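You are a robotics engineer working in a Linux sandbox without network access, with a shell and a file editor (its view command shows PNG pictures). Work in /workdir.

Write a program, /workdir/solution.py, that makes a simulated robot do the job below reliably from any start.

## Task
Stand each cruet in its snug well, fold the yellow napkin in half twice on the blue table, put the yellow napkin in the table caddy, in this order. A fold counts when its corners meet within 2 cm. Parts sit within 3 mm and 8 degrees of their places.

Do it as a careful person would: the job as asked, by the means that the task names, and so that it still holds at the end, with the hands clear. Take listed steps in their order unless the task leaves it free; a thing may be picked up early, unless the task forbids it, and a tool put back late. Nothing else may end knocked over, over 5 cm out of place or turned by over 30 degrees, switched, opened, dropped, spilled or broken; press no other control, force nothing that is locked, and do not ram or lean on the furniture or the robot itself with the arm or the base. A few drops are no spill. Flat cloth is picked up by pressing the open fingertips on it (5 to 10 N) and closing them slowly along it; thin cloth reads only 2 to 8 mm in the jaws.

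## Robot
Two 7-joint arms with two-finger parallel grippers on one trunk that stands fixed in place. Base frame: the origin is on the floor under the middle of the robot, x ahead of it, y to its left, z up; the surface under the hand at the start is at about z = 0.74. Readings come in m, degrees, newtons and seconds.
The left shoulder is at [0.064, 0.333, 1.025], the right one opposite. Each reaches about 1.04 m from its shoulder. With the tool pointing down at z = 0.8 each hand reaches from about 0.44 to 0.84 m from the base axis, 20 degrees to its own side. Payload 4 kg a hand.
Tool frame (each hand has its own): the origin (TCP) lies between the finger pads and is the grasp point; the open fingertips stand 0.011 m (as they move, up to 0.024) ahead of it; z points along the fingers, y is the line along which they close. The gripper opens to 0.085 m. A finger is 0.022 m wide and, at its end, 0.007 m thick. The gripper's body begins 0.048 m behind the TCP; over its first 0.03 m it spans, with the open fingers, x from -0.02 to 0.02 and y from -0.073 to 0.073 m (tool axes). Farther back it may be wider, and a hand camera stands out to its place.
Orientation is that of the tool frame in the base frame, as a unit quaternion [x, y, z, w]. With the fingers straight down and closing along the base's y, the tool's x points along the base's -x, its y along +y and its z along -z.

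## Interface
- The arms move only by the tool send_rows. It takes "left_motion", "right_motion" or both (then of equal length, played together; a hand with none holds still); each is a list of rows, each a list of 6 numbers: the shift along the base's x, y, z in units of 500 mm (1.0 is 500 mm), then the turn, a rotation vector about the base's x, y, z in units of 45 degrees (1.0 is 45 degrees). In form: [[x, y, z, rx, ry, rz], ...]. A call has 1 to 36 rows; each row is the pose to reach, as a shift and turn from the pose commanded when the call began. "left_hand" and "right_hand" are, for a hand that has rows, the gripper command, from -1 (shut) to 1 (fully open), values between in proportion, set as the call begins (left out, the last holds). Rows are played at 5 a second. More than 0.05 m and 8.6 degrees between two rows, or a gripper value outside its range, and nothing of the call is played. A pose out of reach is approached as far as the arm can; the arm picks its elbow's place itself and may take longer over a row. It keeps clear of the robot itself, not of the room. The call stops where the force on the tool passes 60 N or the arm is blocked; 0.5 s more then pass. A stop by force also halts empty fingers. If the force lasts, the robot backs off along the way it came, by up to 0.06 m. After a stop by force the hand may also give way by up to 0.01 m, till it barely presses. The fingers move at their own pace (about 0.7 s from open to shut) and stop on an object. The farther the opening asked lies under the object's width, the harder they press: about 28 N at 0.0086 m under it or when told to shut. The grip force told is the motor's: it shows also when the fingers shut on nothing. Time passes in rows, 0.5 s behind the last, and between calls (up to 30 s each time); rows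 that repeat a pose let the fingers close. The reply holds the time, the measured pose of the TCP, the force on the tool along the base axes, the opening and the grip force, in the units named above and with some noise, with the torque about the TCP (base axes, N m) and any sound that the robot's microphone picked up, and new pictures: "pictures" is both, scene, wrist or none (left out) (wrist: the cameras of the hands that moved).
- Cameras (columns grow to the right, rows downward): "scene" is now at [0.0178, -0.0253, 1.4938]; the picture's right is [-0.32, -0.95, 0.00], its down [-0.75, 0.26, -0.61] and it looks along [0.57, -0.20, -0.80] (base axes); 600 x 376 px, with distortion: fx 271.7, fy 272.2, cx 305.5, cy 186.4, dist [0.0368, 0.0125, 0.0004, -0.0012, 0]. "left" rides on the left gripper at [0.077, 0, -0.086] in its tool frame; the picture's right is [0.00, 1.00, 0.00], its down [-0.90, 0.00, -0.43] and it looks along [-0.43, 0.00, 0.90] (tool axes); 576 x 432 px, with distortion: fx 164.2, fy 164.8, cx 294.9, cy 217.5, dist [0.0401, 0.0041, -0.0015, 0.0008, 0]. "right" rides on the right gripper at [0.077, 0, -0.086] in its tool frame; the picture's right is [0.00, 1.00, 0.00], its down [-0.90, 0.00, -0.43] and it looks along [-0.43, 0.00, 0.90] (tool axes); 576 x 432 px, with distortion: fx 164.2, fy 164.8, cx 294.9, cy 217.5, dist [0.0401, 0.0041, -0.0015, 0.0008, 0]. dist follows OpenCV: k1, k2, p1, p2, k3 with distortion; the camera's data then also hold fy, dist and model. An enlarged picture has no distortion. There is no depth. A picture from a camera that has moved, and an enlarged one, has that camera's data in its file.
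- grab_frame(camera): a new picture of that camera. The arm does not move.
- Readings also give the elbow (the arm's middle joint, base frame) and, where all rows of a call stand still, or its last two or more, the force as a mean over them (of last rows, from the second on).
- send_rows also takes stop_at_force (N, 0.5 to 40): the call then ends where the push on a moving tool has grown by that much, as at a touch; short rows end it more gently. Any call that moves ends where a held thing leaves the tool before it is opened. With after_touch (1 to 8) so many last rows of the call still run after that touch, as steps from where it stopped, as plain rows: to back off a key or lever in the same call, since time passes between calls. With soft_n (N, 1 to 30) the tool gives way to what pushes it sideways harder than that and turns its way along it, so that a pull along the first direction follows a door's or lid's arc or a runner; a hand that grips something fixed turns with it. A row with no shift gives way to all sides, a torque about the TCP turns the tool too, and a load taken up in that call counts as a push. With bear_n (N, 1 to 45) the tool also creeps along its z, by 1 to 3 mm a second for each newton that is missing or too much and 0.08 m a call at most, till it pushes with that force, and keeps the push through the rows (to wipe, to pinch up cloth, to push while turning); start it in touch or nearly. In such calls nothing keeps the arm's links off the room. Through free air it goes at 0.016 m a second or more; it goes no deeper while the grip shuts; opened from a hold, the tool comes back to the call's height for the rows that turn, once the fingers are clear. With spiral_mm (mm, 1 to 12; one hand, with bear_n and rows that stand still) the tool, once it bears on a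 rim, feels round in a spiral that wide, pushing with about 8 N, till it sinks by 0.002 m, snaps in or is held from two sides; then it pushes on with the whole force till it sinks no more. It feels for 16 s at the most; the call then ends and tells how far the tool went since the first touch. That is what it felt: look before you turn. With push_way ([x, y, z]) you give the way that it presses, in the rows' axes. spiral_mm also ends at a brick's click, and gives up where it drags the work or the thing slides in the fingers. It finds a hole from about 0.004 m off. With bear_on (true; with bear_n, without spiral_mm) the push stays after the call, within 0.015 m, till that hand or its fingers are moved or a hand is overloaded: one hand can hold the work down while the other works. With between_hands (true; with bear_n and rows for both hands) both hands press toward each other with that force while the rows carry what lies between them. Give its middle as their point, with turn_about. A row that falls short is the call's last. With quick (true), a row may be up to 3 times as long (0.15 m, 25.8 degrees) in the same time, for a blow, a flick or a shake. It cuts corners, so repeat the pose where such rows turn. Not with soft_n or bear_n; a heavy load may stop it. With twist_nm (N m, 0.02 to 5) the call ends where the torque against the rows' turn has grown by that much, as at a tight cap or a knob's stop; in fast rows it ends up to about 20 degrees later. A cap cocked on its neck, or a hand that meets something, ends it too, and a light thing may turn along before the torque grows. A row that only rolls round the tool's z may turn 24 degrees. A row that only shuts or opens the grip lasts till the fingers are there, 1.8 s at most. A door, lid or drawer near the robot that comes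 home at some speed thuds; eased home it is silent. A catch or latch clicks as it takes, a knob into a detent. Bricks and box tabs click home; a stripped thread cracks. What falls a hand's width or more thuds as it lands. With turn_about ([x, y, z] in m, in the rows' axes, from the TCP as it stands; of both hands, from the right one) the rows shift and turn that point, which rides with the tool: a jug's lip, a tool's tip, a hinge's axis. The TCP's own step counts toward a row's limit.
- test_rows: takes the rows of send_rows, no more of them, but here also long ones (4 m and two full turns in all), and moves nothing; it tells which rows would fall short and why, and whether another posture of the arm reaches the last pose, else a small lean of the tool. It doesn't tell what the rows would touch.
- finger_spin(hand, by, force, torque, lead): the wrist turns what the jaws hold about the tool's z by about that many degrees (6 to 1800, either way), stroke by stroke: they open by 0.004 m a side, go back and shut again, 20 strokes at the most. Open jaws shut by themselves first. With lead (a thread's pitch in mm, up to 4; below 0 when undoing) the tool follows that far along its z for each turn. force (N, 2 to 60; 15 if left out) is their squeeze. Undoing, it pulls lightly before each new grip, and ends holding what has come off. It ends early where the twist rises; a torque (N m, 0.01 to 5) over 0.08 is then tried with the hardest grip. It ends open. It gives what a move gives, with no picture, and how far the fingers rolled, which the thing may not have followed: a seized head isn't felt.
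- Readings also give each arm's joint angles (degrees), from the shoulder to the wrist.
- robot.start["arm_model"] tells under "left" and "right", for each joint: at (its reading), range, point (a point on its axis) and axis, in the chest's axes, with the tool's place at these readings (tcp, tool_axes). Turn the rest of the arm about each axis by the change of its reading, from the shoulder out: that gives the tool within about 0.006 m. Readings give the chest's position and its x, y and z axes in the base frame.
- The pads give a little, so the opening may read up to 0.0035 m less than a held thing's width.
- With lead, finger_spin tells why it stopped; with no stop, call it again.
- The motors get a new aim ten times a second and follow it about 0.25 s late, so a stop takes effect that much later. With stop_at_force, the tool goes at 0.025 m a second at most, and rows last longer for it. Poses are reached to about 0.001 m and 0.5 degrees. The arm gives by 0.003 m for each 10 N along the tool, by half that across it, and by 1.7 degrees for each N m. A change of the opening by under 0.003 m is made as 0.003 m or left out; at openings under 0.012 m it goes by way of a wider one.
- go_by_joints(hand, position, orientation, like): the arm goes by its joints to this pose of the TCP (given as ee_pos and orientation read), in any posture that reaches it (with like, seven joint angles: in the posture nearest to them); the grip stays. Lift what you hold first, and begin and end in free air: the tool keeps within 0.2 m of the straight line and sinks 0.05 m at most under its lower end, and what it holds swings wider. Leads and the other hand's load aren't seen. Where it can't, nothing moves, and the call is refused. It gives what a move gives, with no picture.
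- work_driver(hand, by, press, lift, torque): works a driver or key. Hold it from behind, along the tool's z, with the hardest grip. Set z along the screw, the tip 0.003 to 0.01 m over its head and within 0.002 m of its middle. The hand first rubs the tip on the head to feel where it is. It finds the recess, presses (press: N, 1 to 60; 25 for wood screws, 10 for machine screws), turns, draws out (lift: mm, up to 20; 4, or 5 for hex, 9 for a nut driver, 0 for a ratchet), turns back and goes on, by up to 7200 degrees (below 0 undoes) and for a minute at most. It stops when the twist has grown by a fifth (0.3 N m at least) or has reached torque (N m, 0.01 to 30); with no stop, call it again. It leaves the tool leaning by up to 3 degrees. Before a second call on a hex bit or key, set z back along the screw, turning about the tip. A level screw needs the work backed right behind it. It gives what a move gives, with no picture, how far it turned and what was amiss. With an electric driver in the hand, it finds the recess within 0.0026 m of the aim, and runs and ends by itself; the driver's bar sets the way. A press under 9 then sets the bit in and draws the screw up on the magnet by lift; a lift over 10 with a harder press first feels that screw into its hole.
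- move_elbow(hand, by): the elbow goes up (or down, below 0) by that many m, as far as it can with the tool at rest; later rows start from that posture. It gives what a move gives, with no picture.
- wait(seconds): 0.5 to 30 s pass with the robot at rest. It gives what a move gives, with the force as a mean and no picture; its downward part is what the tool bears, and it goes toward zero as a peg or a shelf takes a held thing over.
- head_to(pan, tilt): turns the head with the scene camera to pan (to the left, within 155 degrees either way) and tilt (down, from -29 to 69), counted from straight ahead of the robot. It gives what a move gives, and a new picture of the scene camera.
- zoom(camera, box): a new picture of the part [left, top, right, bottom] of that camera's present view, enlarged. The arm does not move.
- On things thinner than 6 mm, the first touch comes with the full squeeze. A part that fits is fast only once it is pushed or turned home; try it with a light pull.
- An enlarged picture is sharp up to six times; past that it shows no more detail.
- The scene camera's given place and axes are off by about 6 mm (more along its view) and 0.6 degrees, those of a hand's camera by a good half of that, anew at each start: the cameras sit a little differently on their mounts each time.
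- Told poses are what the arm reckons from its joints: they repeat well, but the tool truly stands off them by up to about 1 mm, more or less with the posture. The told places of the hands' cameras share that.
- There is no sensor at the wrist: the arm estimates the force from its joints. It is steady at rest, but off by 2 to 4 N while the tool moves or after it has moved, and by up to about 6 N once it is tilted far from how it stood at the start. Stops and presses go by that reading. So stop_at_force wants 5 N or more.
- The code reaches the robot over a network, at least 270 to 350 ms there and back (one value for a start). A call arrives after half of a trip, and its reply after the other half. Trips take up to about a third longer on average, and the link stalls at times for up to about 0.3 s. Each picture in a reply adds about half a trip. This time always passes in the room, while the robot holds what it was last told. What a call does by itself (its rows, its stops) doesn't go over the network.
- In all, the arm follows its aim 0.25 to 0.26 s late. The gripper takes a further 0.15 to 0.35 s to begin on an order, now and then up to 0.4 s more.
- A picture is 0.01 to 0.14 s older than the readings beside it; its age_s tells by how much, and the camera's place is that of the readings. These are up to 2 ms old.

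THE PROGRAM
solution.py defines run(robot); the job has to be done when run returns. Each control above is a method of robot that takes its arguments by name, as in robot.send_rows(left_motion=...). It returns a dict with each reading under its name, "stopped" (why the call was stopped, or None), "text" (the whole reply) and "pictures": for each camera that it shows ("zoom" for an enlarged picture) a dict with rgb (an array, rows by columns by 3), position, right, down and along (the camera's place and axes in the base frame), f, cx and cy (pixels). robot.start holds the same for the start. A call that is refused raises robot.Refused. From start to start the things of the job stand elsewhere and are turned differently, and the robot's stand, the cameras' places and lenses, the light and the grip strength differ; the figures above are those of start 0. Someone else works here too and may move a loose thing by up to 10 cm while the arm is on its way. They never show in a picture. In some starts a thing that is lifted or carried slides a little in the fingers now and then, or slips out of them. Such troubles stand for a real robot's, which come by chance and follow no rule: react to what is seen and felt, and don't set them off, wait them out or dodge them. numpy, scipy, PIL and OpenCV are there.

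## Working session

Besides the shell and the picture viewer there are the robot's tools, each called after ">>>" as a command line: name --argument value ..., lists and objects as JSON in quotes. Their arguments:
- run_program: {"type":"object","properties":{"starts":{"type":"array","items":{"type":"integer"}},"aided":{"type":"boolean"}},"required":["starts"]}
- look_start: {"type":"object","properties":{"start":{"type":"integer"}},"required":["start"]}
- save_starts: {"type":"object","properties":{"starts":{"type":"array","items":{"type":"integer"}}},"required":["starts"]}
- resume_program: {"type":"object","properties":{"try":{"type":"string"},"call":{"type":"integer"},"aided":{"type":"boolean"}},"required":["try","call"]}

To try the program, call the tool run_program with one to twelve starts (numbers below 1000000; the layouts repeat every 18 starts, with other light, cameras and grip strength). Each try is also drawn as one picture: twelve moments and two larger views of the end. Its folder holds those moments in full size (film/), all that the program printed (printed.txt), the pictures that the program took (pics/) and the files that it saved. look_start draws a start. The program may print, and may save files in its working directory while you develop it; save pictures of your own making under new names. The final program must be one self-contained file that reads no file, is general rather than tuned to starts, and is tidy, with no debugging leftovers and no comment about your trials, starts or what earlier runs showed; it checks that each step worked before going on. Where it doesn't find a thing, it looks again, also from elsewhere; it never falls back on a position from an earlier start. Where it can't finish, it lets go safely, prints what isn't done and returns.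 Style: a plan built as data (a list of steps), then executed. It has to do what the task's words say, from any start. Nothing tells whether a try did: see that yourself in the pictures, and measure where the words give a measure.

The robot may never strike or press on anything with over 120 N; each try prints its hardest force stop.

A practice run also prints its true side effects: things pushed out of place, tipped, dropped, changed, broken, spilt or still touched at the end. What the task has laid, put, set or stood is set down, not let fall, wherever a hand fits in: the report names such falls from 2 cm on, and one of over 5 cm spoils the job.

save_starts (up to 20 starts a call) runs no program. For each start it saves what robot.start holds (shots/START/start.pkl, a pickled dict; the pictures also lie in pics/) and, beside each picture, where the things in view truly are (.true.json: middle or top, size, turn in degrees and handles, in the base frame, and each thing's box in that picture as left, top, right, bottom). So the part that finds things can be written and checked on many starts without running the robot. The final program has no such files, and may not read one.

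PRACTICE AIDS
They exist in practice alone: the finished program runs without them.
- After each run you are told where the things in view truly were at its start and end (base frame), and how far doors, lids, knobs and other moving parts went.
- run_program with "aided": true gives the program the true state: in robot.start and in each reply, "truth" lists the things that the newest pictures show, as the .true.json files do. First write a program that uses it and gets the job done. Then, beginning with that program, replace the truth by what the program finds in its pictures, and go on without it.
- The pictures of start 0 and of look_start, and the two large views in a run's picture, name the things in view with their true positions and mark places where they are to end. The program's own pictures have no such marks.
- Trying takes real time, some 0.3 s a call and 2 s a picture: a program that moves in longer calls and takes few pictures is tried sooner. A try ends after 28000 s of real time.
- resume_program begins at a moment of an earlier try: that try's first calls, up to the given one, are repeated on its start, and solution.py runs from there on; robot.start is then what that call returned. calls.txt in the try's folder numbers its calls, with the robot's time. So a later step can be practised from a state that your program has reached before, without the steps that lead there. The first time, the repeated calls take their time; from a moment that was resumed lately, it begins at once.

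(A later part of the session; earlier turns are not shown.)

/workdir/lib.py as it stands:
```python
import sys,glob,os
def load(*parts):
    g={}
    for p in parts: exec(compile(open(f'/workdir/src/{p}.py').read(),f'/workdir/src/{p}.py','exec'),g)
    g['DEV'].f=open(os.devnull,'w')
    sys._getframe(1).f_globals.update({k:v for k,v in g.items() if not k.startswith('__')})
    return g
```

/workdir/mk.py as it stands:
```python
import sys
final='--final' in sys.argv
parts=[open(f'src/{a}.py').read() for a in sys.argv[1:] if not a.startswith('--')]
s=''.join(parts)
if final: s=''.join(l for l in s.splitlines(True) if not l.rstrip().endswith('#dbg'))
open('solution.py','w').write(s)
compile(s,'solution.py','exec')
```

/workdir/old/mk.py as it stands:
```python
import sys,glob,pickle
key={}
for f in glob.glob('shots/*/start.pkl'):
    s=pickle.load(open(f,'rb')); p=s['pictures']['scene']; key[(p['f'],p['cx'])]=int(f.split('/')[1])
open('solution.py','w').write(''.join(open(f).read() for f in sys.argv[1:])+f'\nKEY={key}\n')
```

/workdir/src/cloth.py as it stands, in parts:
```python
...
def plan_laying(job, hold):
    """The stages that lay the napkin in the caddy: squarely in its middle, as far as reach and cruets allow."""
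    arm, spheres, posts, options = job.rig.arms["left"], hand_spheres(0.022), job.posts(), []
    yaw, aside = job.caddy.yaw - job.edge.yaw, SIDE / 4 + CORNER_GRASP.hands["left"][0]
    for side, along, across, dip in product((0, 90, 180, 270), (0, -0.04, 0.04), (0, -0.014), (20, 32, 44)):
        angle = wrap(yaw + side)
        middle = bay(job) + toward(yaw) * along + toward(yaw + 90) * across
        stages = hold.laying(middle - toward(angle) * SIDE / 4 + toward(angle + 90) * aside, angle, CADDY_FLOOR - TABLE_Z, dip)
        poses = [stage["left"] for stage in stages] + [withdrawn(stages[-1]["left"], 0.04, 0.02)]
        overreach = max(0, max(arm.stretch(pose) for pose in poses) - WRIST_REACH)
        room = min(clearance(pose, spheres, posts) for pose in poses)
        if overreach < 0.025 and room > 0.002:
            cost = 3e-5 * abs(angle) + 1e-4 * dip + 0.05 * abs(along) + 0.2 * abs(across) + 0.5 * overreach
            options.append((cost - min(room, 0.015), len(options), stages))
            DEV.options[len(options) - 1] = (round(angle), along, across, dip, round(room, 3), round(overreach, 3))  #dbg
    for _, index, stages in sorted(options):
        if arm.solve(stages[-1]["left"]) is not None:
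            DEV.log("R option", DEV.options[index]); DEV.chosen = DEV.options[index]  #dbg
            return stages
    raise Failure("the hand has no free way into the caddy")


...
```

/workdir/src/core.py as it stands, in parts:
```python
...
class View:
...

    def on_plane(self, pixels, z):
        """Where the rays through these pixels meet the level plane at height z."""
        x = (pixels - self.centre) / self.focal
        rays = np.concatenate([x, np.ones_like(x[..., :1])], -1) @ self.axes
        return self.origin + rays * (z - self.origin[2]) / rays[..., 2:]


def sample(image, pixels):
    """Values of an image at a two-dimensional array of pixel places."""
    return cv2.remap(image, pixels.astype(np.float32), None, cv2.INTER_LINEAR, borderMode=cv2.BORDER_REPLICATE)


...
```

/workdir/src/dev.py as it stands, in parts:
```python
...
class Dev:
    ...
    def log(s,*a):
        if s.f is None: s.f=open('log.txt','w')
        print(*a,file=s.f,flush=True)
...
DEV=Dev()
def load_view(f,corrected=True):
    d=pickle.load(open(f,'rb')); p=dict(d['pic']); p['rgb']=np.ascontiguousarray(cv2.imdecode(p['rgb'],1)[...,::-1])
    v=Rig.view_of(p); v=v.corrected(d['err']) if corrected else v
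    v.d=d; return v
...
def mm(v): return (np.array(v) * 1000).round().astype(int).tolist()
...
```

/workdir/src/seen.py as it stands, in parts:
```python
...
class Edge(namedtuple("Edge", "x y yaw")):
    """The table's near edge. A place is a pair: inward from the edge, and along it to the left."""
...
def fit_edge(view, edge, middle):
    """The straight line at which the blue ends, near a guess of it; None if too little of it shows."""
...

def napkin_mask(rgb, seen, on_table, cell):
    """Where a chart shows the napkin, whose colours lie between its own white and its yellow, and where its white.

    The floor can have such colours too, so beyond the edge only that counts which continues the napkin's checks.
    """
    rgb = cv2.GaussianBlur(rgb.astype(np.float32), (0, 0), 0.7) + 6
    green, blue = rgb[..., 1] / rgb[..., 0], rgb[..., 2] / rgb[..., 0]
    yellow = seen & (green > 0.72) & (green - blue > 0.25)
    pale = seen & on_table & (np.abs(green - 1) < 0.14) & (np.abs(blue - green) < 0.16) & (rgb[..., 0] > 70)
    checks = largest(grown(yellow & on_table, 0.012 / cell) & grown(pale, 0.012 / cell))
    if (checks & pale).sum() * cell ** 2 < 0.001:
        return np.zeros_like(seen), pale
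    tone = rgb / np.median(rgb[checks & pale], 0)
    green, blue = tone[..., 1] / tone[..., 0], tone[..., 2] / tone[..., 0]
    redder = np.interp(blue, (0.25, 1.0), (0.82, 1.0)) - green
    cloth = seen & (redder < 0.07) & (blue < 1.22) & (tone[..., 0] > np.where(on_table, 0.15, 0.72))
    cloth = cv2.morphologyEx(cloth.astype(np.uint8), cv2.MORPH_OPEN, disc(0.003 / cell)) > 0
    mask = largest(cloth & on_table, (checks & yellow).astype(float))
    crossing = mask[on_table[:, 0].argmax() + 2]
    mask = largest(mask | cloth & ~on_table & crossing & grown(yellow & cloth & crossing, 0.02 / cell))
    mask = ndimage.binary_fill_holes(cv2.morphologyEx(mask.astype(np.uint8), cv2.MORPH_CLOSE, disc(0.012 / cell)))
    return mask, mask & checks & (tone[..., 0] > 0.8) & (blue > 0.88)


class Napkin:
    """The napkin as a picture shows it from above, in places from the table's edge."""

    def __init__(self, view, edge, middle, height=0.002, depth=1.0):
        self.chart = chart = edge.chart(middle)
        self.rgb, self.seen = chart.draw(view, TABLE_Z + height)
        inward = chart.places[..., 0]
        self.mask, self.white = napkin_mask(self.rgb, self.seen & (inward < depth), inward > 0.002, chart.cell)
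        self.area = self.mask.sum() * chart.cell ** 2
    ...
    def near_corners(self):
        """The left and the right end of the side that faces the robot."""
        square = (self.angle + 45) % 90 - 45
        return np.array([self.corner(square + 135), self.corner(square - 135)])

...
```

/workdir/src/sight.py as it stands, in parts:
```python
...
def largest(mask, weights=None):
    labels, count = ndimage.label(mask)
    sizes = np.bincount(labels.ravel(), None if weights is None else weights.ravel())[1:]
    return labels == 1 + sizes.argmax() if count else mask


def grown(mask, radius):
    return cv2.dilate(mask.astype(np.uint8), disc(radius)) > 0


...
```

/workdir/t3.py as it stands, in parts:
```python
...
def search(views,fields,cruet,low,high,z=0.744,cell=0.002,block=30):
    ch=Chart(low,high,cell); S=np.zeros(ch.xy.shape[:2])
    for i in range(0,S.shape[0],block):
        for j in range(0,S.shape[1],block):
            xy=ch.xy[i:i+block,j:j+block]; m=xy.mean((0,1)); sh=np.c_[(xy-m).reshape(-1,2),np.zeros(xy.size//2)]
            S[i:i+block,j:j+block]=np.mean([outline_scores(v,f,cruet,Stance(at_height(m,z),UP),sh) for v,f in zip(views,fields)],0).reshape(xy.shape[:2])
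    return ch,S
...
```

>>> run_program --starts '[396,397,398,400,401,402,403,404,405,406,408,413]' --aided true

```text
start 396: the program ran to its end; ended at 466 s after 166 calls; force stops 0; side effects: none; picture: runs/040_start396/film.png
truly, at the start (base frame, m): table caddy middle [0.61, 0.027, 0.753], turned -91.0 degrees; oil cruet middle [0.687, -0.572, 0.798], turned 10.0 degrees; vinegar cruet middle [0.732, -0.641, 0.793], turned -144.0 degrees; mustard cruet middle [0.613, -0.571, 0.776], turned 31.0 degrees; salt cruet middle [0.618, -0.639, 0.782], turned -41.0 degrees; pepper cruet middle [0.552, -0.595, 0.779], turned -15.0 degrees; herb cruet middle [0.484, -0.691, 0.77], turned -21.0 degrees; yellow napkin middle [0.66, -0.337, 0.749], its own corners [[0.79, -0.19, 0.741], [0.648, -0.19, 0.741], [0.512, -0.48, 0.741], [0.683, -0.477, 0.741]], 48% lying open; blue table top [0.813, -0.26, 0.74], turned -90.0 degrees; table caddy top [0.577, 0.028, 0.747], turned -91.0 degrees; cork tray middle [0.628, -0.61, 0.747], turned -90.0 degrees
truly, at the end (base frame, m): table caddy middle [0.61, 0.027, 0.753], turned -91.0 degrees; oil cruet middle [0.687, -0.572, 0.798], turned 10.0 degrees; vinegar cruet middle [0.732, -0.641, 0.793], turned -144.0 degrees; mustard cruet middle [0.613, -0.571, 0.776], turned 31.0 degrees; salt cruet middle [0.618, -0.639, 0.782], turned -41.0 degrees; pepper cruet middle [0.552, -0.595, 0.779], turned -15.0 degrees; herb cruet middle [0.484, -0.691, 0.77], turned -21.0 degrees; yellow napkin middle [0.573, 0.038, 0.75], its own corners [[0.497, 0.123, 0.749], [0.499, 0.116, 0.748], [0.5, 0.122, 0.752], [0.497, 0.121, 0.75]], 27% lying open; blue table top [0.813, -0.26, 0.74], turned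 -90.0 degrees; table caddy top [0.577, 0.028, 0.747], turned -91.0 degrees
fold [353, 170] c1-c0 [10, -2, 1] c2-c3 [0, -3, 1]
fold [180, 179] c1-c0 [3, -8, -1] c2-c3 [-1, 3, 3] c3-c0 [-2, -4, 0] spread 10
fold [177, 173] c1-c0 [2, -7, -1] c2-c3 [3, 1, 2] c3-c0 [0, -2, 1] spread 7
Done: the cruets stand in their wells and the folded napkin lies in the caddy.

start 397: the program ran to its end; ended at 457 s after 168 calls; force stops 0; side effects: none; picture: runs/040_start397/film.png
truly, at the start (base frame, m): table caddy middle [0.687, 0.048, 0.753], turned 0.0 degrees; oil cruet middle [0.695, -0.572, 0.798], turned -94.0 degrees; vinegar cruet middle [0.69, -0.652, 0.793], turned -94.0 degrees; mustard cruet middle [0.616, -0.566, 0.776], turned -94.0 degrees; salt cruet middle [0.643, -0.623, 0.782], turned -2.0 degrees; pepper cruet middle [0.538, -0.601, 0.779], turned -118.0 degrees; herb cruet middle [0.567, -0.671, 0.776], turned 74.0 degrees; yellow napkin middle [0.655, -0.335, 0.749], its own corners [[0.786, -0.19, 0.741], [0.643, -0.19, 0.741], [0.507, -0.478, 0.741], [0.679, -0.474, 0.741]], 47% lying open; blue table top [0.813, -0.26, 0.74], turned -90.0 degrees; table caddy top [0.687, 0.015, 0.747], turned 0.0 degrees; cork tray middle [0.613, -0.606, 0.747], turned -94.0 degrees
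truly, at the end (base frame, m): table caddy middle [0.687, 0.048, 0.753], turned 0.0 degrees; oil cruet middle [0.695, -0.572, 0.798], turned -94.0 degrees; vinegar cruet middle [0.69, -0.652, 0.793], turned -94.0 degrees; mustard cruet middle [0.616, -0.566, 0.776], turned -94.0 degrees; salt cruet middle [0.643, -0.623, 0.782], turned -2.0 degrees; pepper cruet middle [0.538, -0.601, 0.779], turned -118.0 degrees; herb cruet middle [0.567, -0.671, 0.776], turned 74.0 degrees; yellow napkin middle [0.684, 0.017, 0.75], its own corners [[0.603, 0.099, 0.749], [0.607, 0.093, 0.748], [0.607, 0.097, 0.751], [0.602, 0.096, 0.75]], 26% lying open; blue table top [0.813, -0.26, 0.74], turned -90.0 degrees; table caddy top [0.687, 0.015, 0.747], turned 0.0 degrees
fold [351, 171] c1-c0 [5, -5, 1] c2-c3 [0, -4, 1]
fold [181, 180] c1-c0 [4, -9, -1] c2-c3 [-1, 2, 1] c3-c0 [-3, -6, 0] spread 10
fold [184, 180] c1-c0 [4, -6, -1] c2-c3 [5, 1, 1] c3-c0 [-1, -3, 1] spread 7
Done: the cruets stand in their wells and the folded napkin lies in the caddy.

start 398: the program ran to its end; ended at 472 s after 165 calls; force stops 0; side effects: none; picture: runs/040_start398/film.png
truly, at the start (base frame, m): table caddy middle [0.612, -0.044, 0.753], turned -88.0 degrees; oil cruet middle [0.665, -0.692, 0.798], turned -123.0 degrees; vinegar cruet middle [0.677, -0.759, 0.793], turned -2.0 degrees; mustard cruet middle [0.578, -0.67, 0.776], turned -90.0 degrees; salt cruet middle [0.429, -0.674, 0.776], turned -113.0 degrees; pepper cruet middle [0.487, -0.761, 0.779], turned -2.0 degrees; herb cruet middle [0.598, -0.734, 0.776], turned -51.0 degrees; yellow napkin middle [0.559, -0.447, 0.749], its own corners [[0.651, -0.273, 0.741], [0.508, -0.31, 0.741], [0.45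, -0.62, 0.741], [0.617, -0.576, 0.741]], 47% lying open; blue table top [0.763, -0.36, 0.74], turned -90.0 degrees; table caddy top [0.579, -0.045, 0.747], turned -88.0 degrees; cork tray middle [0.578, -0.71, 0.747], turned -90.0 degrees
truly, at the end (base frame, m): table caddy middle [0.612, -0.044, 0.753], turned -88.0 degrees; oil cruet middle [0.665, -0.692, 0.798], turned -123.0 degrees; vinegar cruet middle [0.677, -0.759, 0.793], turned -2.0 degrees; mustard cruet middle [0.578, -0.67, 0.776], turned -90.0 degrees; salt cruet middle [0.429, -0.674, 0.776], turned -113.0 degrees; herb cruet middle [0.598, -0.734, 0.776], turned -51.0 degrees; yellow napkin middle [0.571, -0.042, 0.75], its own corners [[0.489, 0.035, 0.749], [0.493, 0.029, 0.748], [0.49, 0.037, 0.751], [0.487, 0.034, 0.749]], 27% lying open; blue table top [0.763, -0.36, 0.74], turned -90.0 degrees; table caddy top [0.579, -0.045, 0.747], turned -88.0 degrees
fold [352, 169] c1-c0 [3, -4, 1] c2-c3 [-1, -4, 1]
fold [183, 178] c1-c0 [5, -8, -1] c2-c3 [-1, 4, 1] c3-c0 [-4, -3, 0] spread 14
fold [175, 174] c1-c0 [4, -6, -1] c2-c3 [3, 3, 2] c3-c0 [-2, -1, 0] spread 9
Done: the cruets stand in their wells and the folded napkin lies in the caddy.

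start 400: the program ran to its end; ended at 463 s after 168 calls; force stops 0; side effects: none; picture: runs/040_start400/film.png
truly, at the start (base frame, m): table caddy middle [0.666, 0.079, 0.753], turned -94.0 degrees; oil cruet middle [0.708, -0.57, 0.798], turned -90.0 degrees; vinegar cruet middle [0.616, -0.654, 0.793], turned -71.0 degrees; mustard cruet middle [0.601, -0.578, 0.776], turned 17.0 degrees; salt cruet middle [0.775, -0.702, 0.776], turned -100.0 degrees; pepper cruet middle [0.7, -0.647, 0.779], turned -110.0 degrees; herb cruet middle [0.506, -0.512, 0.77], turned 63.0 degrees; yellow napkin middle [0.591, -0.334, 0.749], its own corners [[0.703, -0.172, 0.741], [0.56, -0.191, 0.741], [0.459, -0.492, 0.741], [0.631, -0.468, 0.741]], 47% lying open; blue table top [0.813, -0.26, 0.74], turned -90.0 degrees; table caddy top [0.633, 0.081, 0.747], turned -94.0 degrees; cork tray middle [0.628, -0.61, 0.747], turned -90.0 degrees
truly, at the end (base frame, m): table caddy middle [0.666, 0.079, 0.753], turned -94.0 degrees; oil cruet middle [0.708, -0.57, 0.798], turned -90.0 degrees; vinegar cruet middle [0.616, -0.654, 0.793], turned -71.0 degrees; mustard cruet middle [0.601, -0.578, 0.776], turned 17.0 degrees; salt cruet middle [0.775, -0.702, 0.776], turned -100.0 degrees; pepper cruet middle [0.7, -0.647, 0.779], turned -110.0 degrees; herb cruet middle [0.506, -0.512, 0.77], turned 63.0 degrees; yellow napkin middle [0.624, 0.085, 0.751], its own corners [[0.549, 0.172, 0.749], [0.55, 0.163, 0.748], [0.554, 0.173, 0.751], [0.55, 0.169, 0.75]], 27% lying open; blue table top [0.813, -0.26, 0.74], turned -90.0 degrees; table caddy top [0.633, 0.081, 0.747], turned -94.0 degrees
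fold [354, 171] c1-c0 [3, -2, 1] c2-c3 [-5, -4, 1]
fold [181, 179] c1-c0 [1, -10, 0] c2-c3 [-1, 7, 1] c3-c0 [-1, -6, 1] spread 12
fold [177, 176] c1-c0 [1, -9, -1] c2-c3 [4, 4, 1] c3-c0 [1, -3, 1] spread 11
Done: the cruets stand in their wells and the folded napkin lies in the caddy.

start 401: the program ran to its end; ended at 489 s after 174 calls; force stops 0; side effects: none; picture: runs/040_start401/film.png
truly, at the start (base frame, m): table caddy middle [0.631, -0.041, 0.753], turned -88.0 degrees; oil cruet middle [0.674, -0.697, 0.798], turned 51.0 degrees; vinegar cruet middle [0.662, -0.781, 0.793], turned 142.0 degrees; mustard cruet middle [0.603, -0.684, 0.776], turned -93.0 degrees; salt cruet middle [0.581, -0.783, 0.782], turned -155.0 degrees; pepper cruet middle [0.553, -0.702, 0.779], turned 148.0 degrees; herb cruet middle [0.485, -0.76, 0.776], turned -151.0 degrees; yellow napkin middle [0.559, -0.442, 0.749], its own corners [[0.68, -0.286, 0.741], [0.531, -0.298, 0.741], [0.422, -0.596, 0.741], [0.593, -0.578, 0.741]], 48% lying open; blue table top [0.763, -0.36, 0.74], turned -90.0 degrees; table caddy top [0.597, -0.042, 0.747], turned -88.0 degrees; cork tray middle [0.601, -0.724, 0.747], turned -93.0 degrees
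truly, at the end (base frame, m): table caddy middle [0.631, -0.041, 0.753], turned -88.0 degrees; oil cruet middle [0.674, -0.697, 0.798], turned 51.0 degrees; vinegar cruet middle [0.662, -0.781, 0.793], turned 142.0 degrees; mustard cruet middle [0.603, -0.684, 0.776], turned -93.0 degrees; pepper cruet middle [0.553, -0.702, 0.779], turned 148.0 degrees; yellow napkin middle [0.6, -0.041, 0.75], its own corners [[0.519, 0.04, 0.748], [0.527, 0.036, 0.748], [0.521, 0.037, 0.751], [0.519, 0.037, 0.75]], 26% lying open; blue table top [0.763, -0.36, 0.74], turned -90.0 degrees; table caddy top [0.597, -0.042, 0.747], turned -88.0 degrees
fold [347, 172] c1-c0 [5, -7, 1] c2-c3 [2, -5, 2]
fold [178, 178] c1-c0 [8, -5, 0] c2-c3 [-2, 0, 2] c3-c0 [-2, -4, 1] spread 12
fold [178, 176] c1-c0 [8, -4, 0] c2-c3 [2, 0, 1] c3-c0 [0, -3, 2] spread 9
Done: the cruets stand in their wells and the folded napkin lies in the caddy.

start 402: the program ran to its end; ended at 453 s after 167 calls; force stops 0; side effects: none; picture: runs/040_start402/film.png
truly, at the start (base frame, m): table caddy middle [0.659, 0.04, 0.753], turned -177.0 degrees; oil cruet middle [0.708, -0.57, 0.798], turned -90.0 degrees; vinegar cruet middle [0.681, -0.665, 0.793], turned 90.0 degrees; mustard cruet middle [0.521, -0.594, 0.776], turned 151.0 degrees; salt cruet middle [0.64, -0.588, 0.782], turned 2.0 degrees; pepper cruet middle [0.576, -0.597, 0.779], turned -14.0 degrees; herb cruet middle [0.614, -0.671, 0.776], turned -133.0 degrees; yellow napkin middle [0.652, -0.314, 0.749], its own corners [[0.757, -0.147, 0.741], [0.615, -0.173, 0.741], [0.527, -0.478, 0.741], [0.7, -0.447, 0.741]], 47% lying open; blue table top [0.813, -0.26, 0.74], turned -90.0 degrees; table caddy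 top [0.657, 0.074, 0.747], turned -177.0 degrees; cork tray middle [0.628, -0.61, 0.747], turned -90.0 degrees
truly, at the end (base frame, m): table caddy middle [0.659, 0.04, 0.753], turned -177.0 degrees; oil cruet middle [0.708, -0.57, 0.798], turned -90.0 degrees; vinegar cruet middle [0.681, -0.665, 0.793], turned 90.0 degrees; mustard cruet middle [0.521, -0.594, 0.776], turned 151.0 degrees; salt cruet middle [0.64, -0.588, 0.782], turned 2.0 degrees; pepper cruet middle [0.576, -0.597, 0.779], turned -14.0 degrees; herb cruet middle [0.614, -0.671, 0.776], turned -133.0 degrees; yellow napkin middle [0.644, 0.076, 0.751], its own corners [[0.56, 0.161, 0.748], [0.575, 0.161, 0.748], [0.567, 0.16, 0.75], [0.57, 0.149, 0.749]], 27% lying open; blue table top [0.813, -0.26, 0.74], turned -90.0 degrees; table caddy top [0.657, 0.074, 0.747], turned -177.0 degrees
truly, parts that move: radio tuning knob turns from 0 (shut) to 270 (open) degrees: 0 at the start, 0 to 0 on the way, 0 at the end
fold [360, 173] c1-c0 [6, 0, 0] c2-c3 [-9, -2, 5]
fold [184, 179] c1-c0 [13, 1, -1] c2-c3 [-5, 13, 1] c3-c0 [5, -13, 1] spread 16
fold [182, 177] c1-c0 [15, 0, 0] c2-c3 [-3, 11, 1] c3-c0 [10, -12, 1] spread 16
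Done: the cruets stand in their wells and the folded napkin lies in the caddy.

start 403: the program ran to its end; ended at 482 s after 166 calls; force stops 0; side effects: none; picture: runs/040_start403/film.png
truly, at the start (base frame, m): table caddy middle [0.701, 0.062, 0.753], turned 9.0 degrees; oil cruet middle [0.535, -0.587, 0.798], turned -52.0 degrees; vinegar cruet middle [0.732, -0.665, 0.793], turned -170.0 degrees; mustard cruet middle [0.628, -0.57, 0.776], turned -90.0 degrees; salt cruet middle [0.659, -0.635, 0.782], turned -91.0 degrees; pepper cruet middle [0.611, -0.626, 0.779], turned -79.0 degrees; herb cruet middle [0.493, -0.709, 0.77], turned -156.0 degrees; yellow napkin middle [0.609, -0.348, 0.749], its own corners [[0.731, -0.193, 0.741], [0.584, -0.205, 0.741], [0.474, -0.503, 0.741], [0.644, -0.484, 0.741]], 47% lying open; blue table top [0.813, -0.26, 0.74], turned -90.0 degrees; table caddy top [0.706, 0.028, 0.747], turned 9.0 degrees; cork tray middle [0.628, -0.61, 0.747], turned -90.0 degrees
truly, at the end (base frame, m): table caddy middle [0.701, 0.062, 0.753], turned 9.0 degrees; oil cruet middle [0.535, -0.587, 0.798], turned -52.0 degrees; vinegar cruet middle [0.732, -0.665, 0.793], turned -170.0 degrees; mustard cruet middle [0.628, -0.57, 0.776], turned -90.0 degrees; salt cruet middle [0.659, -0.635, 0.782], turned -91.0 degrees; pepper cruet middle [0.611, -0.626, 0.779], turned -79.0 degrees; yellow napkin middle [0.698, 0.034, 0.75], its own corners [[0.607, 0.107, 0.749], [0.614, 0.102, 0.748], [0.612, 0.103, 0.752], [0.61, 0.101, 0.75]], 26% lying open; blue table top [0.813, -0.26, 0.74], turned -90.0 degrees; table caddy top [0.706, 0.028, 0.747], turned 9.0 degrees
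truly, parts that move: radio tuning knob turns from 0 (shut) to 270 (open) degrees: 0 at the start, 0 to 0 on the way, 0 at the end
fold [351, 172] c1-c0 [8, -3, 1] c2-c3 [2, -3, 1]
fold [178, 176] c1-c0 [6, -7, -1] c2-c3 [-2, 2, 1] c3-c0 [0, -8, 1] spread 9
fold [177, 176] c1-c0 [7, -5, -1] c2-c3 [2, 2, 2] c3-c0 [3, -6, 1] spread 9
Done: the cruets stand in their wells and the folded napkin lies in the caddy.

start 404: the program ran to its end; ended at 497 s after 177 calls; force stops 0; side effects: none; picture: runs/040_start404/film.png
truly, at the start (base frame, m): table caddy middle [0.663, 0.056, 0.753], turned -89.0 degrees; oil cruet middle [0.712, -0.573, 0.798], turned -18.0 degrees; vinegar cruet middle [0.655, -0.641, 0.793], turned -103.0 degrees; mustard cruet middle [0.616, -0.579, 0.776], turned 133.0 degrees; salt cruet middle [0.51, -0.562, 0.782], turned -61.0 degrees; pepper cruet middle [0.521, -0.606, 0.779], turned -160.0 degrees; herb cruet middle [0.562, -0.647, 0.776], turned -74.0 degrees; yellow napkin middle [0.64, -0.369, 0.753], its own corners [[0.714, -0.186, 0.741], [0.578, -0.238, 0.741], [0.584, -0.543, 0.747], [0.73, -0.485, 0.755]], 43% lying open; blue table top [0.813, -0.26, 0.74], turned -90.0 degrees; table caddy top [0.629, 0.055, 0.747], turned -89.0 degrees
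truly, at the end (base frame, m): table caddy middle [0.663, 0.056, 0.753], turned -89.0 degrees; oil cruet middle [0.712, -0.573, 0.798], turned -18.0 degrees; vinegar cruet middle [0.655, -0.641, 0.793], turned -103.0 degrees; mustard cruet middle [0.616, -0.579, 0.776], turned 133.0 degrees; salt cruet middle [0.51, -0.562, 0.782], turned -61.0 degrees; pepper cruet middle [0.521, -0.606, 0.779], turned -160.0 degrees; herb cruet middle [0.562, -0.647, 0.776], turned -74.0 degrees; yellow napkin middle [0.623, 0.063, 0.75], its own corners [[0.545, 0.147, 0.748], [0.547, 0.137, 0.748], [0.548, 0.149, 0.751], [0.544, 0.143, 0.749]], 27% lying open; blue table top [0.813, -0.26, 0.74], turned -90.0 degrees; table caddy top [0.629, 0.055, 0.747], turned -89.0 degrees
fold [353, 171] c1-c0 [1, -2, 1] c2-c3 [-6, -3, 1]
fold [181, 181] c1-c0 [2, -9, -1] c2-c3 [2, 8, 4] c3-c0 [-5, -6, -1] spread 13
fold [177, 175] c1-c0 [2, -10, 0] c2-c3 [4, 6, 2] c3-c0 [-1, -4, 1] spread 12
Done: the cruets stand in their wells and the folded napkin lies in the caddy.

start 405: the program ran to its end; ended at 453 s after 166 calls; force stops 0; side effects: none; picture: runs/040_start405/film.png
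truly, at the start (base frame, m): table caddy middle [0.667, 0.086, 0.753], turned -92.0 degrees; oil cruet middle [0.649, -0.57, 0.798], turned -36.0 degrees; vinegar cruet middle [0.736, -0.65, 0.793], turned -171.0 degrees; mustard cruet middle [0.55, -0.606, 0.776], turned 7.0 degrees; salt cruet middle [0.531, -0.554, 0.782], turned -77.0 degrees; pepper cruet middle [0.485, -0.603, 0.773], turned -163.0 degrees; herb cruet middle [0.647, -0.65, 0.776], turned 21.0 degrees; yellow napkin middle [0.704, -0.313, 0.75], its own corners [[0.841, -0.173, 0.741], [0.701, -0.168, 0.741], [0.552, -0.451, 0.741], [0.723, -0.453, 0.741]], 46% lying open; blue table top [0.813, -0.26, 0.74], turned -90.0 degrees; table caddy top [0.634, 0.087, 0.747], turned -92.0 degrees
truly, at the end (base frame, m): table caddy middle [0.667, 0.086, 0.753], turned -92.0 degrees; oil cruet middle [0.649, -0.57, 0.798], turned -36.0 degrees; vinegar cruet middle [0.736, -0.65, 0.793], turned -171.0 degrees; mustard cruet middle [0.55, -0.606, 0.776], turned 7.0 degrees; salt cruet middle [0.531, -0.554, 0.782], turned -77.0 degrees; pepper cruet middle [0.485, -0.603, 0.773], turned -163.0 degrees; herb cruet middle [0.647, -0.65, 0.776], turned 21.0 degrees; yellow napkin middle [0.626, 0.09, 0.75], its own corners [[0.549, 0.174, 0.749], [0.551, 0.165, 0.748], [0.554, 0.175, 0.751], [0.546, 0.172, 0.749]], 28% lying open; blue table top [0.813, -0.26, 0.74], turned -90.0 degrees; table caddy top [0.634, 0.087, 0.747], turned -92.0 degrees
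fold [355, 172] c1-c0 [9, 0, 1] c2-c3 [-3, -1, 1]
fold [185, 180] c1-c0 [2, -14, 0] c2-c3 [2, 6, 1] c3-c0 [-6, -6, 1] spread 15
fold [177, 176] c1-c0 [2, -9, -1] c2-c3 [8, 3, 2] c3-c0 [-3, -2, 0] spread 11
Done: the cruets stand in their wells and the folded napkin lies in the caddy.

start 406: the program ran to its end; ended at 482 s after 174 calls; force stops 0; side effects: none; picture: runs/040_start406/film.png
truly, at the start (base frame, m): table caddy middle [0.622, -0.005, 0.753], turned -94.0 degrees; oil cruet middle [0.728, -0.587, 0.798], turned 83.0 degrees; vinegar cruet middle [0.712, -0.664, 0.793], turned -89.0 degrees; mustard cruet middle [0.645, -0.617, 0.776], turned 98.0 degrees; salt cruet middle [0.645, -0.681, 0.782], turned -34.0 degrees; pepper cruet middle [0.551, -0.586, 0.779], turned -89.0 degrees; herb cruet middle [0.489, -0.598, 0.77], turned -150.0 degrees; yellow napkin middle [0.616, -0.415, 0.751], its own corners [[0.705, -0.239, 0.742], [0.566, -0.279, 0.741], [0.564, -0.582, 0.75], [0.684, -0.545, 0.748]], 44% lying open; blue table top [0.813, -0.31, 0.74], turned -90.0 degrees; table caddy top [0.588, -0.003, 0.747], turned -94.0 degrees; cork tray middle [0.631, -0.625, 0.747], turned -89.0 degrees
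truly, at the end (base frame, m): table caddy middle [0.622, -0.005, 0.753], turned -94.0 degrees; oil cruet middle [0.728, -0.587, 0.798], turned 83.0 degrees; vinegar cruet middle [0.712, -0.664, 0.793], turned -89.0 degrees; mustard cruet middle [0.645, -0.617, 0.776], turned 98.0 degrees; salt cruet middle [0.645, -0.681, 0.782], turned -34.0 degrees; pepper cruet middle [0.551, -0.586, 0.779], turned -89.0 degrees; herb cruet middle [0.489, -0.598, 0.77], turned -150.0 degrees; yellow napkin middle [0.58, -0.002, 0.75], its own corners [[0.506, 0.087, 0.748], [0.506, 0.078, 0.748], [0.51, 0.084, 0.753], [0.504, 0.079, 0.752]], 27% lying open; blue table top [0.813, -0.31, 0.74], turned -90.0 degrees; table caddy top [0.588, -0.003, 0.747], turned -94.0 degrees
fold [356, 171] c1-c0 [5, -2, 1] c2-c3 [-8, 2, 1]
fold [182, 181] c1-c0 [0, -11, 0] c2-c3 [3, 8, 1] c3-c0 [-7, -11, 4] spread 14
fold [176, 174] c1-c0 [0, -9, 0] c2-c3 [6, 5, 1] c3-c0 [-2, -8, 4] spread 9
Done: the cruets stand in their wells and the folded napkin lies in the caddy.

start 408: the program ran to its end; ended at 463 s after 166 calls; force stops 0; side effects: none; picture: runs/040_start408/film.png
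truly, at the start (base frame, m): table caddy middle [0.613, -0.018, 0.753], turned -91.0 degrees; oil cruet middle [0.714, -0.583, 0.798], turned -84.0 degrees; vinegar cruet middle [0.723, -0.663, 0.793], turned -84.0 degrees; mustard cruet middle [0.557, -0.594, 0.776], turned 136.0 degrees; salt cruet middle [0.664, -0.678, 0.782], turned 102.0 degrees; pepper cruet middle [0.485, -0.643, 0.773], turned 59.0 degrees; herb cruet middle [0.596, -0.686, 0.776], turned 21.0 degrees; yellow napkin middle [0.652, -0.364, 0.749], its own corners [[0.757, -0.197, 0.741], [0.614, -0.223, 0.741], [0.527, -0.528, 0.741], [0.699, -0.497, 0.741]], 47% lying open; blue table top [0.813, -0.31, 0.74], turned -90.0 degrees; table caddy top [0.579, -0.018, 0.747], turned -91.0 degrees; cork tray middle [0.639, -0.632, 0.747], turned -84.0 degrees
truly, at the end (base frame, m): table caddy middle [0.613, -0.018, 0.753], turned -91.0 degrees; oil cruet middle [0.714, -0.583, 0.798], turned -84.0 degrees; vinegar cruet middle [0.723, -0.663, 0.793], turned -84.0 degrees; mustard cruet middle [0.557, -0.594, 0.776], turned 136.0 degrees; salt cruet middle [0.664, -0.678, 0.782], turned 102.0 degrees; pepper cruet middle [0.485, -0.643, 0.773], turned 59.0 degrees; herb cruet middle [0.596, -0.686, 0.776], turned 21.0 degrees; yellow napkin middle [0.568, -0.015, 0.75], its own corners [[0.489, 0.066, 0.748], [0.489, 0.06, 0.748], [0.491, 0.067, 0.751], [0.486, 0.06, 0.748]], 28% lying open; blue table top [0.813, -0.31, 0.74], turned -90.0 degrees; table caddy top [0.579, -0.018, 0.747], turned -91.0 degrees
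fold [360, 171] c1-c0 [6, 0, 1] c2-c3 [-8, -1, 2]
fold [183, 182] c1-c0 [0, -9, 0] c2-c3 [2, 10, 3] c3-c0 [-6, -9, 0] spread 11
fold [239, 195] c1-c0 [0, -6, 0] c2-c3 [5, 7, 3] c3-c0 [-3, -6, 0] spread 9
Done: the cruets stand in their wells and the folded napkin lies in the caddy.

start 413: the program ran to its end; ended at 450 s after 164 calls; force stops 0; side effects: none; picture: runs/040_start413/film.png
truly, at the start (base frame, m): table caddy middle [0.618, -0.039, 0.753], turned -88.0 degrees; oil cruet middle [0.644, -0.66, 0.798], turned 138.0 degrees; vinegar cruet middle [0.633, -0.754, 0.793], turned -94.0 degrees; mustard cruet middle [0.559, -0.649, 0.776], turned 108.0 degrees; salt cruet middle [0.561, -0.745, 0.782], turned -131.0 degrees; pepper cruet middle [0.508, -0.721, 0.779], turned -143.0 degrees; herb cruet middle [0.453, -0.772, 0.776], turned -128.0 degrees; yellow napkin middle [0.604, -0.452, 0.749], its own corners [[0.685, -0.273, 0.742], [0.538, -0.323, 0.741], [0.554, -0.621, 0.741], [0.671, -0.573, 0.741]], 46% lying open; blue table top [0.763, -0.36, 0.74], turned -90.0 degrees; table caddy top [0.585, -0.04, 0.747], turned -88.0 degrees; cork tray middle [0.555, -0.709, 0.747], turned -94.0 degrees
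truly, at the end (base frame, m): table caddy middle [0.618, -0.039, 0.753], turned -88.0 degrees; oil cruet middle [0.644, -0.66, 0.798], turned 138.0 degrees; vinegar cruet middle [0.633, -0.754, 0.793], turned -94.0 degrees; mustard cruet middle [0.559, -0.649, 0.776], turned 108.0 degrees; yellow napkin middle [0.575, -0.041, 0.75], its own corners [[0.488, 0.037, 0.749], [0.494, 0.031, 0.748], [0.494, 0.036, 0.75], [0.492, 0.033, 0.75]], 26% lying open; blue table top [0.763, -0.36, 0.74], turned -90.0 degrees; table caddy top [0.585, -0.04, 0.747], turned -88.0 degrees
fold [352, 169] c1-c0 [3, -4, 1] c2-c3 [-3, -5, 0]
fold [179, 178] c1-c0 [4, -9, -1] c2-c3 [0, 4, 1] c3-c0 [-1, -6, 0] spread 10
fold [176, 174] c1-c0 [6, -6, -1] c2-c3 [2, 3, 0] c3-c0 [4, -4, 1] spread 9
Done: the cruets stand in their wells and the folded napkin lies in the caddy.
```

```bash
cd /workdir; cp src/seen.py my/seen_old.py; python - <<'E'
s=open('src/seen.py').read()
s=s.replace("mask = largest(cloth & on_table, (checks & yellow).astype(float))","mask = largest(cloth & on_table & grown(pale, 0.018 / cell), (checks & yellow).astype(float))")
open('src/seen.py','w').write(s)
E
cat > t_mask.py <<'E'
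from lib import *
g=load('core','dev','sight','seen','cruets'); DEV.save=False
new=g['napkin_mask']; src=open('my/seen_old.py').read(); exec(src[src.index('def napkin_mask('):src.index('class Napkin')],g); old=g['napkin_mask']
k=0; part=int(sys.argv[1])
for d in sorted(glob.glob('runs/03[5-9]*')+glob.glob('runs/04*')):
    n=int(d.split('start')[1]); k+=1
    if k%2!=part: continue
    x0=0.388 if n%18 in(2,3,5,11,17) else 0.438
    for f in sorted(glob.glob(f'{d}/v*.pkl')):
        if not re.search('spread|done|turn|edge|incaddy|H.pkl',f): continue
        v=load_view(f); y=v.on_plane(np.array(v.rgb.shape[1::-1])/2,0.74)[1]; e=Edge(x0+0.003,0,0); kw={}
        if f.endswith('H.pkl'):
            if f.endswith('HH.pkl') and not f.endswith('HHH.pkl'): continue
            e=fit_edge(v,e,y) or e; kw=dict(depth=0.13)
        if 'incaddy' in f: kw=dict(height=0.014)
        r=[]
        for m in (old,new):
            g['napkin_mask']=m
            try: r.append(Napkin(v,e,y,**kw))
            except Failure: r.append(None)
        if None in r: print(f,r); continue
        a,b=r; dc=np.abs(a.near_corners()-b.near_corners()).max()
        if dc>0.0015 or abs(a.length-b.length)>0.002 or abs(a.width-b.width)>0.002:
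            print(f[5:],mm([dc,a.length,b.length,a.width,b.width]),flush=True)
            im=np.ascontiguousarray(a.rgb[...,::-1]*a.seen[...,None])
            for N,c in((a,(0,0,255)),(b,(255,0,0))): cv2.drawContours(im,cv2.findContours(N.mask.astype(np.uint8),0,1)[0],-1,c,1)
            cv2.imwrite('my/m_'+f[5:-4].replace('/','_')+'.jpg',im[::-1,::-1])
E
rm -f my/m_*.jpg; export OMP_NUM_THREADS=1; time (python t_mask.py 0 > my/w0.txt 2>&1 & python t_mask.py 1 > my/w1.txt 2>&1; wait); cat my/w0.txt my/w1.txt | cut -c1-150 | head -50
```

```text
035_start224/v158_spread.pkl [108, 490, 446, 270, 191]
035_start8/v174_spread.pkl [123, 494, 387, 267, 187]
runs/035_start8/v226_spread.pkl [None, None]
runs/035_start8/v229_spread.pkl [None, None]
runs/035_start8/v232_spread.pkl [None, None]
036_start346/v157_incaddy.pkl [9, 193, 188, 173, 173]
037_start339/v170_incaddy.pkl [5, 186, 182, 177, 177]
038_start386/v190_spread.pkl [125, 493, 382, 273, 198]
039_start8/v064_spread.pkl [0, 378, 356, 335, 335]
039_start28/v028_spread.pkl [46, 514, 436, 222, 201]
039_start64/v028_spread.pkl [9, 499, 499, 208, 208]
040_start408/v166_incaddy.pkl [11, 237, 237, 196, 196]
real	2m33.190s
user	4m47.670s
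sys	0m7.821s
```

```bash
cd /workdir; python - <<'E'
import glob,cv2,numpy as np
rows=[]
for f in sorted(glob.glob('my/m_*.jpg')):
    im=cv2.imread(f)[60:,60:-60]; im=cv2.resize(im,(510,375),interpolation=cv2.INTER_AREA); cv2.putText(im,f[5:-4],(3,15),0,0.5,(0,255,0),1); rows.append(im)
while len(rows)%3: rows.append(rows[0]*0)
cv2.imwrite('my/a.png',np.vstack([np.hstack(rows[i:i+3]) for i in range(0,len(rows),3)]))
E
```

```text
(no output)
```

View /workdir/my/a.png

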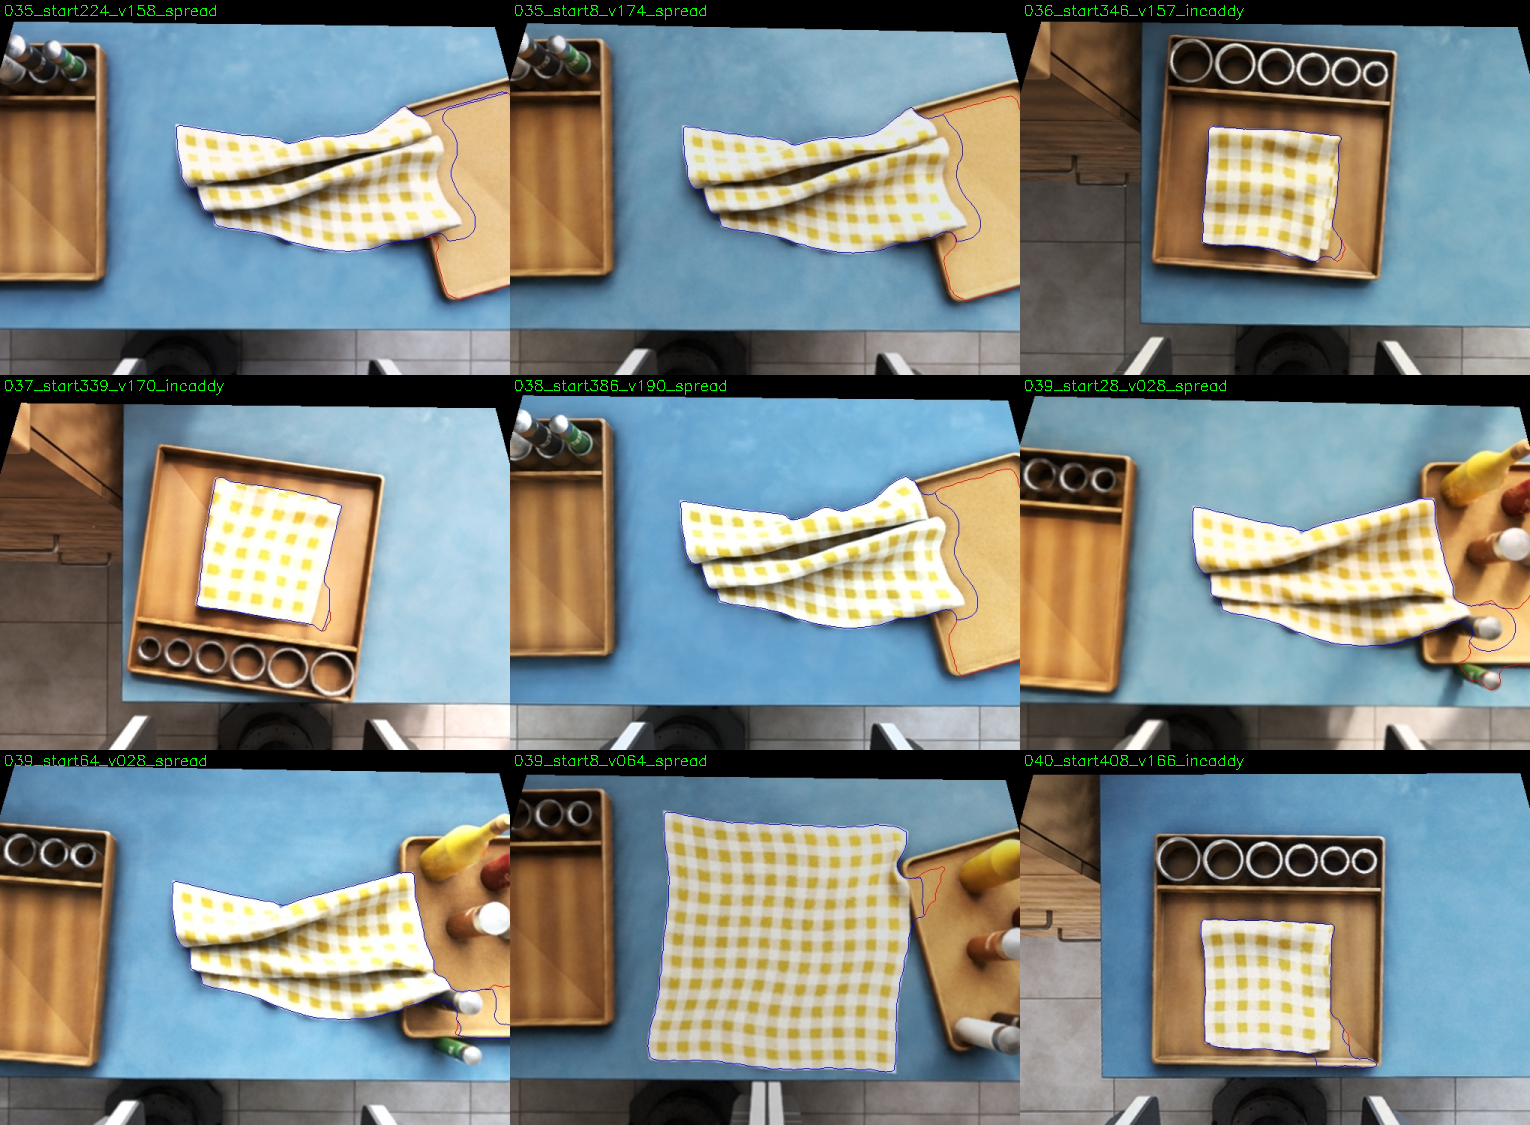

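```bash
cd /workdir; python mk.py core sight seen cruets cloth main --final; wc solution.py; grep -n "DEV\|sys\.\|truth\|open(" solution.py | head; awk 'length>125' solution.py | wc -l; awk '{print length}' solution.py | sort -n | tail -3; cat > t_unused.py <<'E'
import ast,re,builtins,symtable
s=open('solution.py').read(); t=ast.parse(s)
names=set()
for n in ast.walk(t):
    if isinstance(n,(ast.FunctionDef,ast.ClassDef)): names.add(n.name)
for n in t.body:
    if isinstance(n,ast.Assign):
        for m in ast.walk(n.targets[0]):
            if isinstance(m,ast.Name): names.add(m.id)
    if isinstance(n,(ast.Import,ast.ImportFrom)):
        for a in n.names: names.add(a.asname or a.name)
used=[n.id for n in ast.walk(t) if isinstance(n,ast.Name) and isinstance(n.ctx,ast.Load)]+[n.attr for n in ast.walk(t) if isinstance(n,ast.Attribute) and isinstance(n.ctx,ast.Load)]
print('unused',sorted(n for n in names if n not in used))
print('attrs',sorted({n.attr for n in ast.walk(t) if isinstance(n,ast.Attribute) and isinstance(n.ctx,ast.Store)}-set(used)))
for f in ast.walk(t):
    if isinstance(f,ast.FunctionDef):
        st={n.id for n in ast.walk(f) if isinstance(n,ast.Name) and isinstance(n.ctx,ast.Store)}|{a.arg for a in f.args.args}
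        ld={n.id for n in ast.walk(f) if isinstance(n,ast.Name) and isinstance(n.ctx,ast.Load)}
        if st-ld-{'_','self'}: print(f.name,'unused locals',st-ld-{'_','self'})
def walk(tb):
    for y in tb.get_symbols():
        if y.is_global() and y.is_referenced() and y.get_name() not in names and not hasattr(builtins,y.get_name()): print('undefined',y.get_name(),tb.get_name())
    for c in tb.get_children(): walk(c)
walk(symtable.symtable(s,'s','exec'))
E
python t_unused.py
```

```text
 1872 11300 92032 solution.py
14
131
132
133
unused ['__init__', 'on_plane']
attrs []
plan_laying unused locals {'index'}
```

```bash
cd /workdir; python - <<'E'
s=open('src/core.py').read()
i=s.index('\n    def on_plane(self, pixels, z):'); j=s.index('\n\ndef sample(image')
blk=s[i:j]; s=s[:i]+s[j:]
open('src/core.py','w').write(s)
import textwrap
open('src/dev.py','a').write(textwrap.dedent(blk)+'View.on_plane = on_plane\n')
s=open('src/cloth.py').read()
s=s.replace('''            options.append((cost - min(room, 0.015), len(options), stages))
            DEV.options[len(options) - 1] = (round(angle), along, across, dip, round(room, 3), round(overreach, 3))  #dbg
    for _, index, stages in sorted(options):
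''','''            options.append((cost - min(room, 0.015), stages))
            DEV.options[id(stages)] = (round(angle), along, across, dip, round(room, 3), round(overreach, 3))  #dbg
    for _, stages in sorted(options, key=lambda option: option[0]):
''').replace('DEV.log("R option", DEV.options[index]); DEV.chosen = DEV.options[index]  #dbg','DEV.log("R option", DEV.options[id(stages)]); DEV.chosen = DEV.options[id(stages)]  #dbg')
open('src/cloth.py','w').write(s)
E
grep -n "" src/{core,sight,seen,cruets,cloth,main}.py | grep -v "#dbg" | awk -F: '{l=$0; sub(/^[^:]*:[^:]*:/,"",l); if (length(l)>120) print}' | cut -c1-190
```

```text
src/sight.py:66:    top = [(r, h - 0.052), (0.008, h - 0.030), (0.008, h - 0.004), (0.0045, h)] if cruet.necked else [(r, h - 0.005), (0.003, h)]
src/sight.py:132:    return sample(view.rgb, view.pixels(stance.point(heights[:, None, None]) + around * cruet.diameter / 2)).astype(float)
src/sight.py:166:    return np.mean([outline_scores(view, field, cruet, stance, shifts) + 0.5 * colour_scores(view, cruet, stance, shifts)
src/sight.py:315:        rings = sum(np.exp(-((np.hypot(along - c.well, across - WELL_ROW) - c.diameter / 2 - 0.003) / 0.002) ** 2) for c in CRUETS)
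src/sight.py:316:        score = sum(cv2.filter2D(image.astype(np.float32), -1, kernel / np.abs(kernel).sum(), borderType=cv2.BORDER_CONSTANT)
src/sight.py:340:    shares = [np.sum(np.abs(d) < 0.0005) / max(view.inside(view.pixels(points)).sum(), 40) for view, d in zip(views, by_view(x))]
src/seen.py:90:        contour = max(cv2.findContours(self.mask.astype(np.uint8), cv2.RETR_EXTERNAL, cv2.CHAIN_APPROX_NONE)[0], key=len)
src/cruets.py:99:    views = [view_wells(job, *angles) for angles in ((45, 100, 0.28), (58, 180, 0.36), (45, 260, 0.28), (40, 180, 0.28))]
src/cruets.py:100:    guesses = [spot_caddy(view, Chart.around(job.caddy, 0.25, 0.002), job.caddy.yaw + np.arange(-6, 7, 1.5))[0] for view in views]
src/cruets.py:191:    hints = np.array([stance.foot for cruet in cruets for _, stance in spot_cruet([view], cruet, chart, TABLE_Z, count=1)])
src/cruets.py:199:    """Where to look for missing cruets, and whether for fallen ones: the likely places first, then all over the table."""
src/cruets.py:205:    spots = [np.array([low[0] + x, y, TABLE_Z]) for x in (0.13, 0.38) for y in np.linspace(low[1] + 0.15, high[1] - 0.15, 3)]
src/cruets.py:280:        options = [(abs(turn) * 3e-5, (foot + UP * GRASP_HEIGHT, tool(bearing + turn, tilt))) for turn in range(-80, 81, 5)]
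src/cruets.py:310:            cost = 0.5 * (0.011 - bite) + 1e-4 * abs(lean) + 5e-5 * abs(tilt) + 0.008 * (not TILTS[0] < stands_at < TILTS[1])
src/cruets.py:324:            options.append((3e-5 * abs(turned) + 0.01 * arm.stretch((spot, turn)), (spot - turn.apply(stance.foot), turn)))
src/cruets.py:340:    for score, match in spot_cruet([view], cruet, Chart.around(stance.foot, within, 0.001), stance.foot[2], [stance.axis], 2):
src/cloth.py:129:    drag(job, {hand: [(depth, along), (depth + 0.045, along)] for hand, along in zip(HANDS, (row.max() - 0.04, row.min() + 0.04))})
src/cloth.py:166:            drag(job, {hand: [corner + 0.04 * inward - side * 0.025 * across, (goal, job.lane + side * (span / 2 - 0.025))]
src/cloth.py:202:        slide(job, [(middle + toward(angle) * press_at, angle), ((press_at + (-overhang if far_side else 0.02), job.lane), 0)])
src/cloth.py:246:        return {hand: (self.job.edge.point(place, height) + turn.apply(p), turn * r) for hand, (p, r) in self.grips.items()}
src/cloth.py:257:        way = ((length + 0.005, length + 0.045), (length, length - 0.01), (length - 0.06, length - 0.02), (0.025, 0.06), (0, 0.02))
src/cloth.py:258:        return [self.within_reach(end + toward(angle + self.slant) * ahead, floor + height, angle, dip) for ahead, height in way]
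src/cloth.py:272:        self.job.rig.follow({hand: [withdrawn(self.job.rig.pose(hand), back, lift)] for hand in self.grips}, step=0.01, hold=0)
src/cloth.py:280:                if not any(self.firm()) or not rig.follow({hand: [pose] for hand, pose in stage.items()}, step=0.02, hold=0):
src/cloth.py:328:        if not rig.follow({hand: [pose] for hand, pose in fingers(back, 0.003).items()}, step=0.008, hold=0, stop_at_force=10):
src/cloth.py:334:        rig.follow({hand: [rig.pose(hand), pose] for hand, pose in fingers(0, height, gap).items()}, grip=gap, hold=0 if gap else 3)
src/cloth.py:350:    hold.lead(hold.at((0.02, lane), 0.2, dip=15), hold.at((0.02, lane), 0.37, dip=25), hold.at((-0.06, lane), 0.37, dip=25),
src/cloth.py:415:        stages = hold.laying(middle - toward(angle) * SIDE / 4 + toward(angle + 90) * aside, angle, CADDY_FLOOR - TABLE_Z, dip)
src/cloth.py:437:    hold.lead(*(hold.within_reach(hold.place + INWARD * 0.07, height, dip=20) for height in (0.16, hold.length + 0.135)), step=0.015)
```

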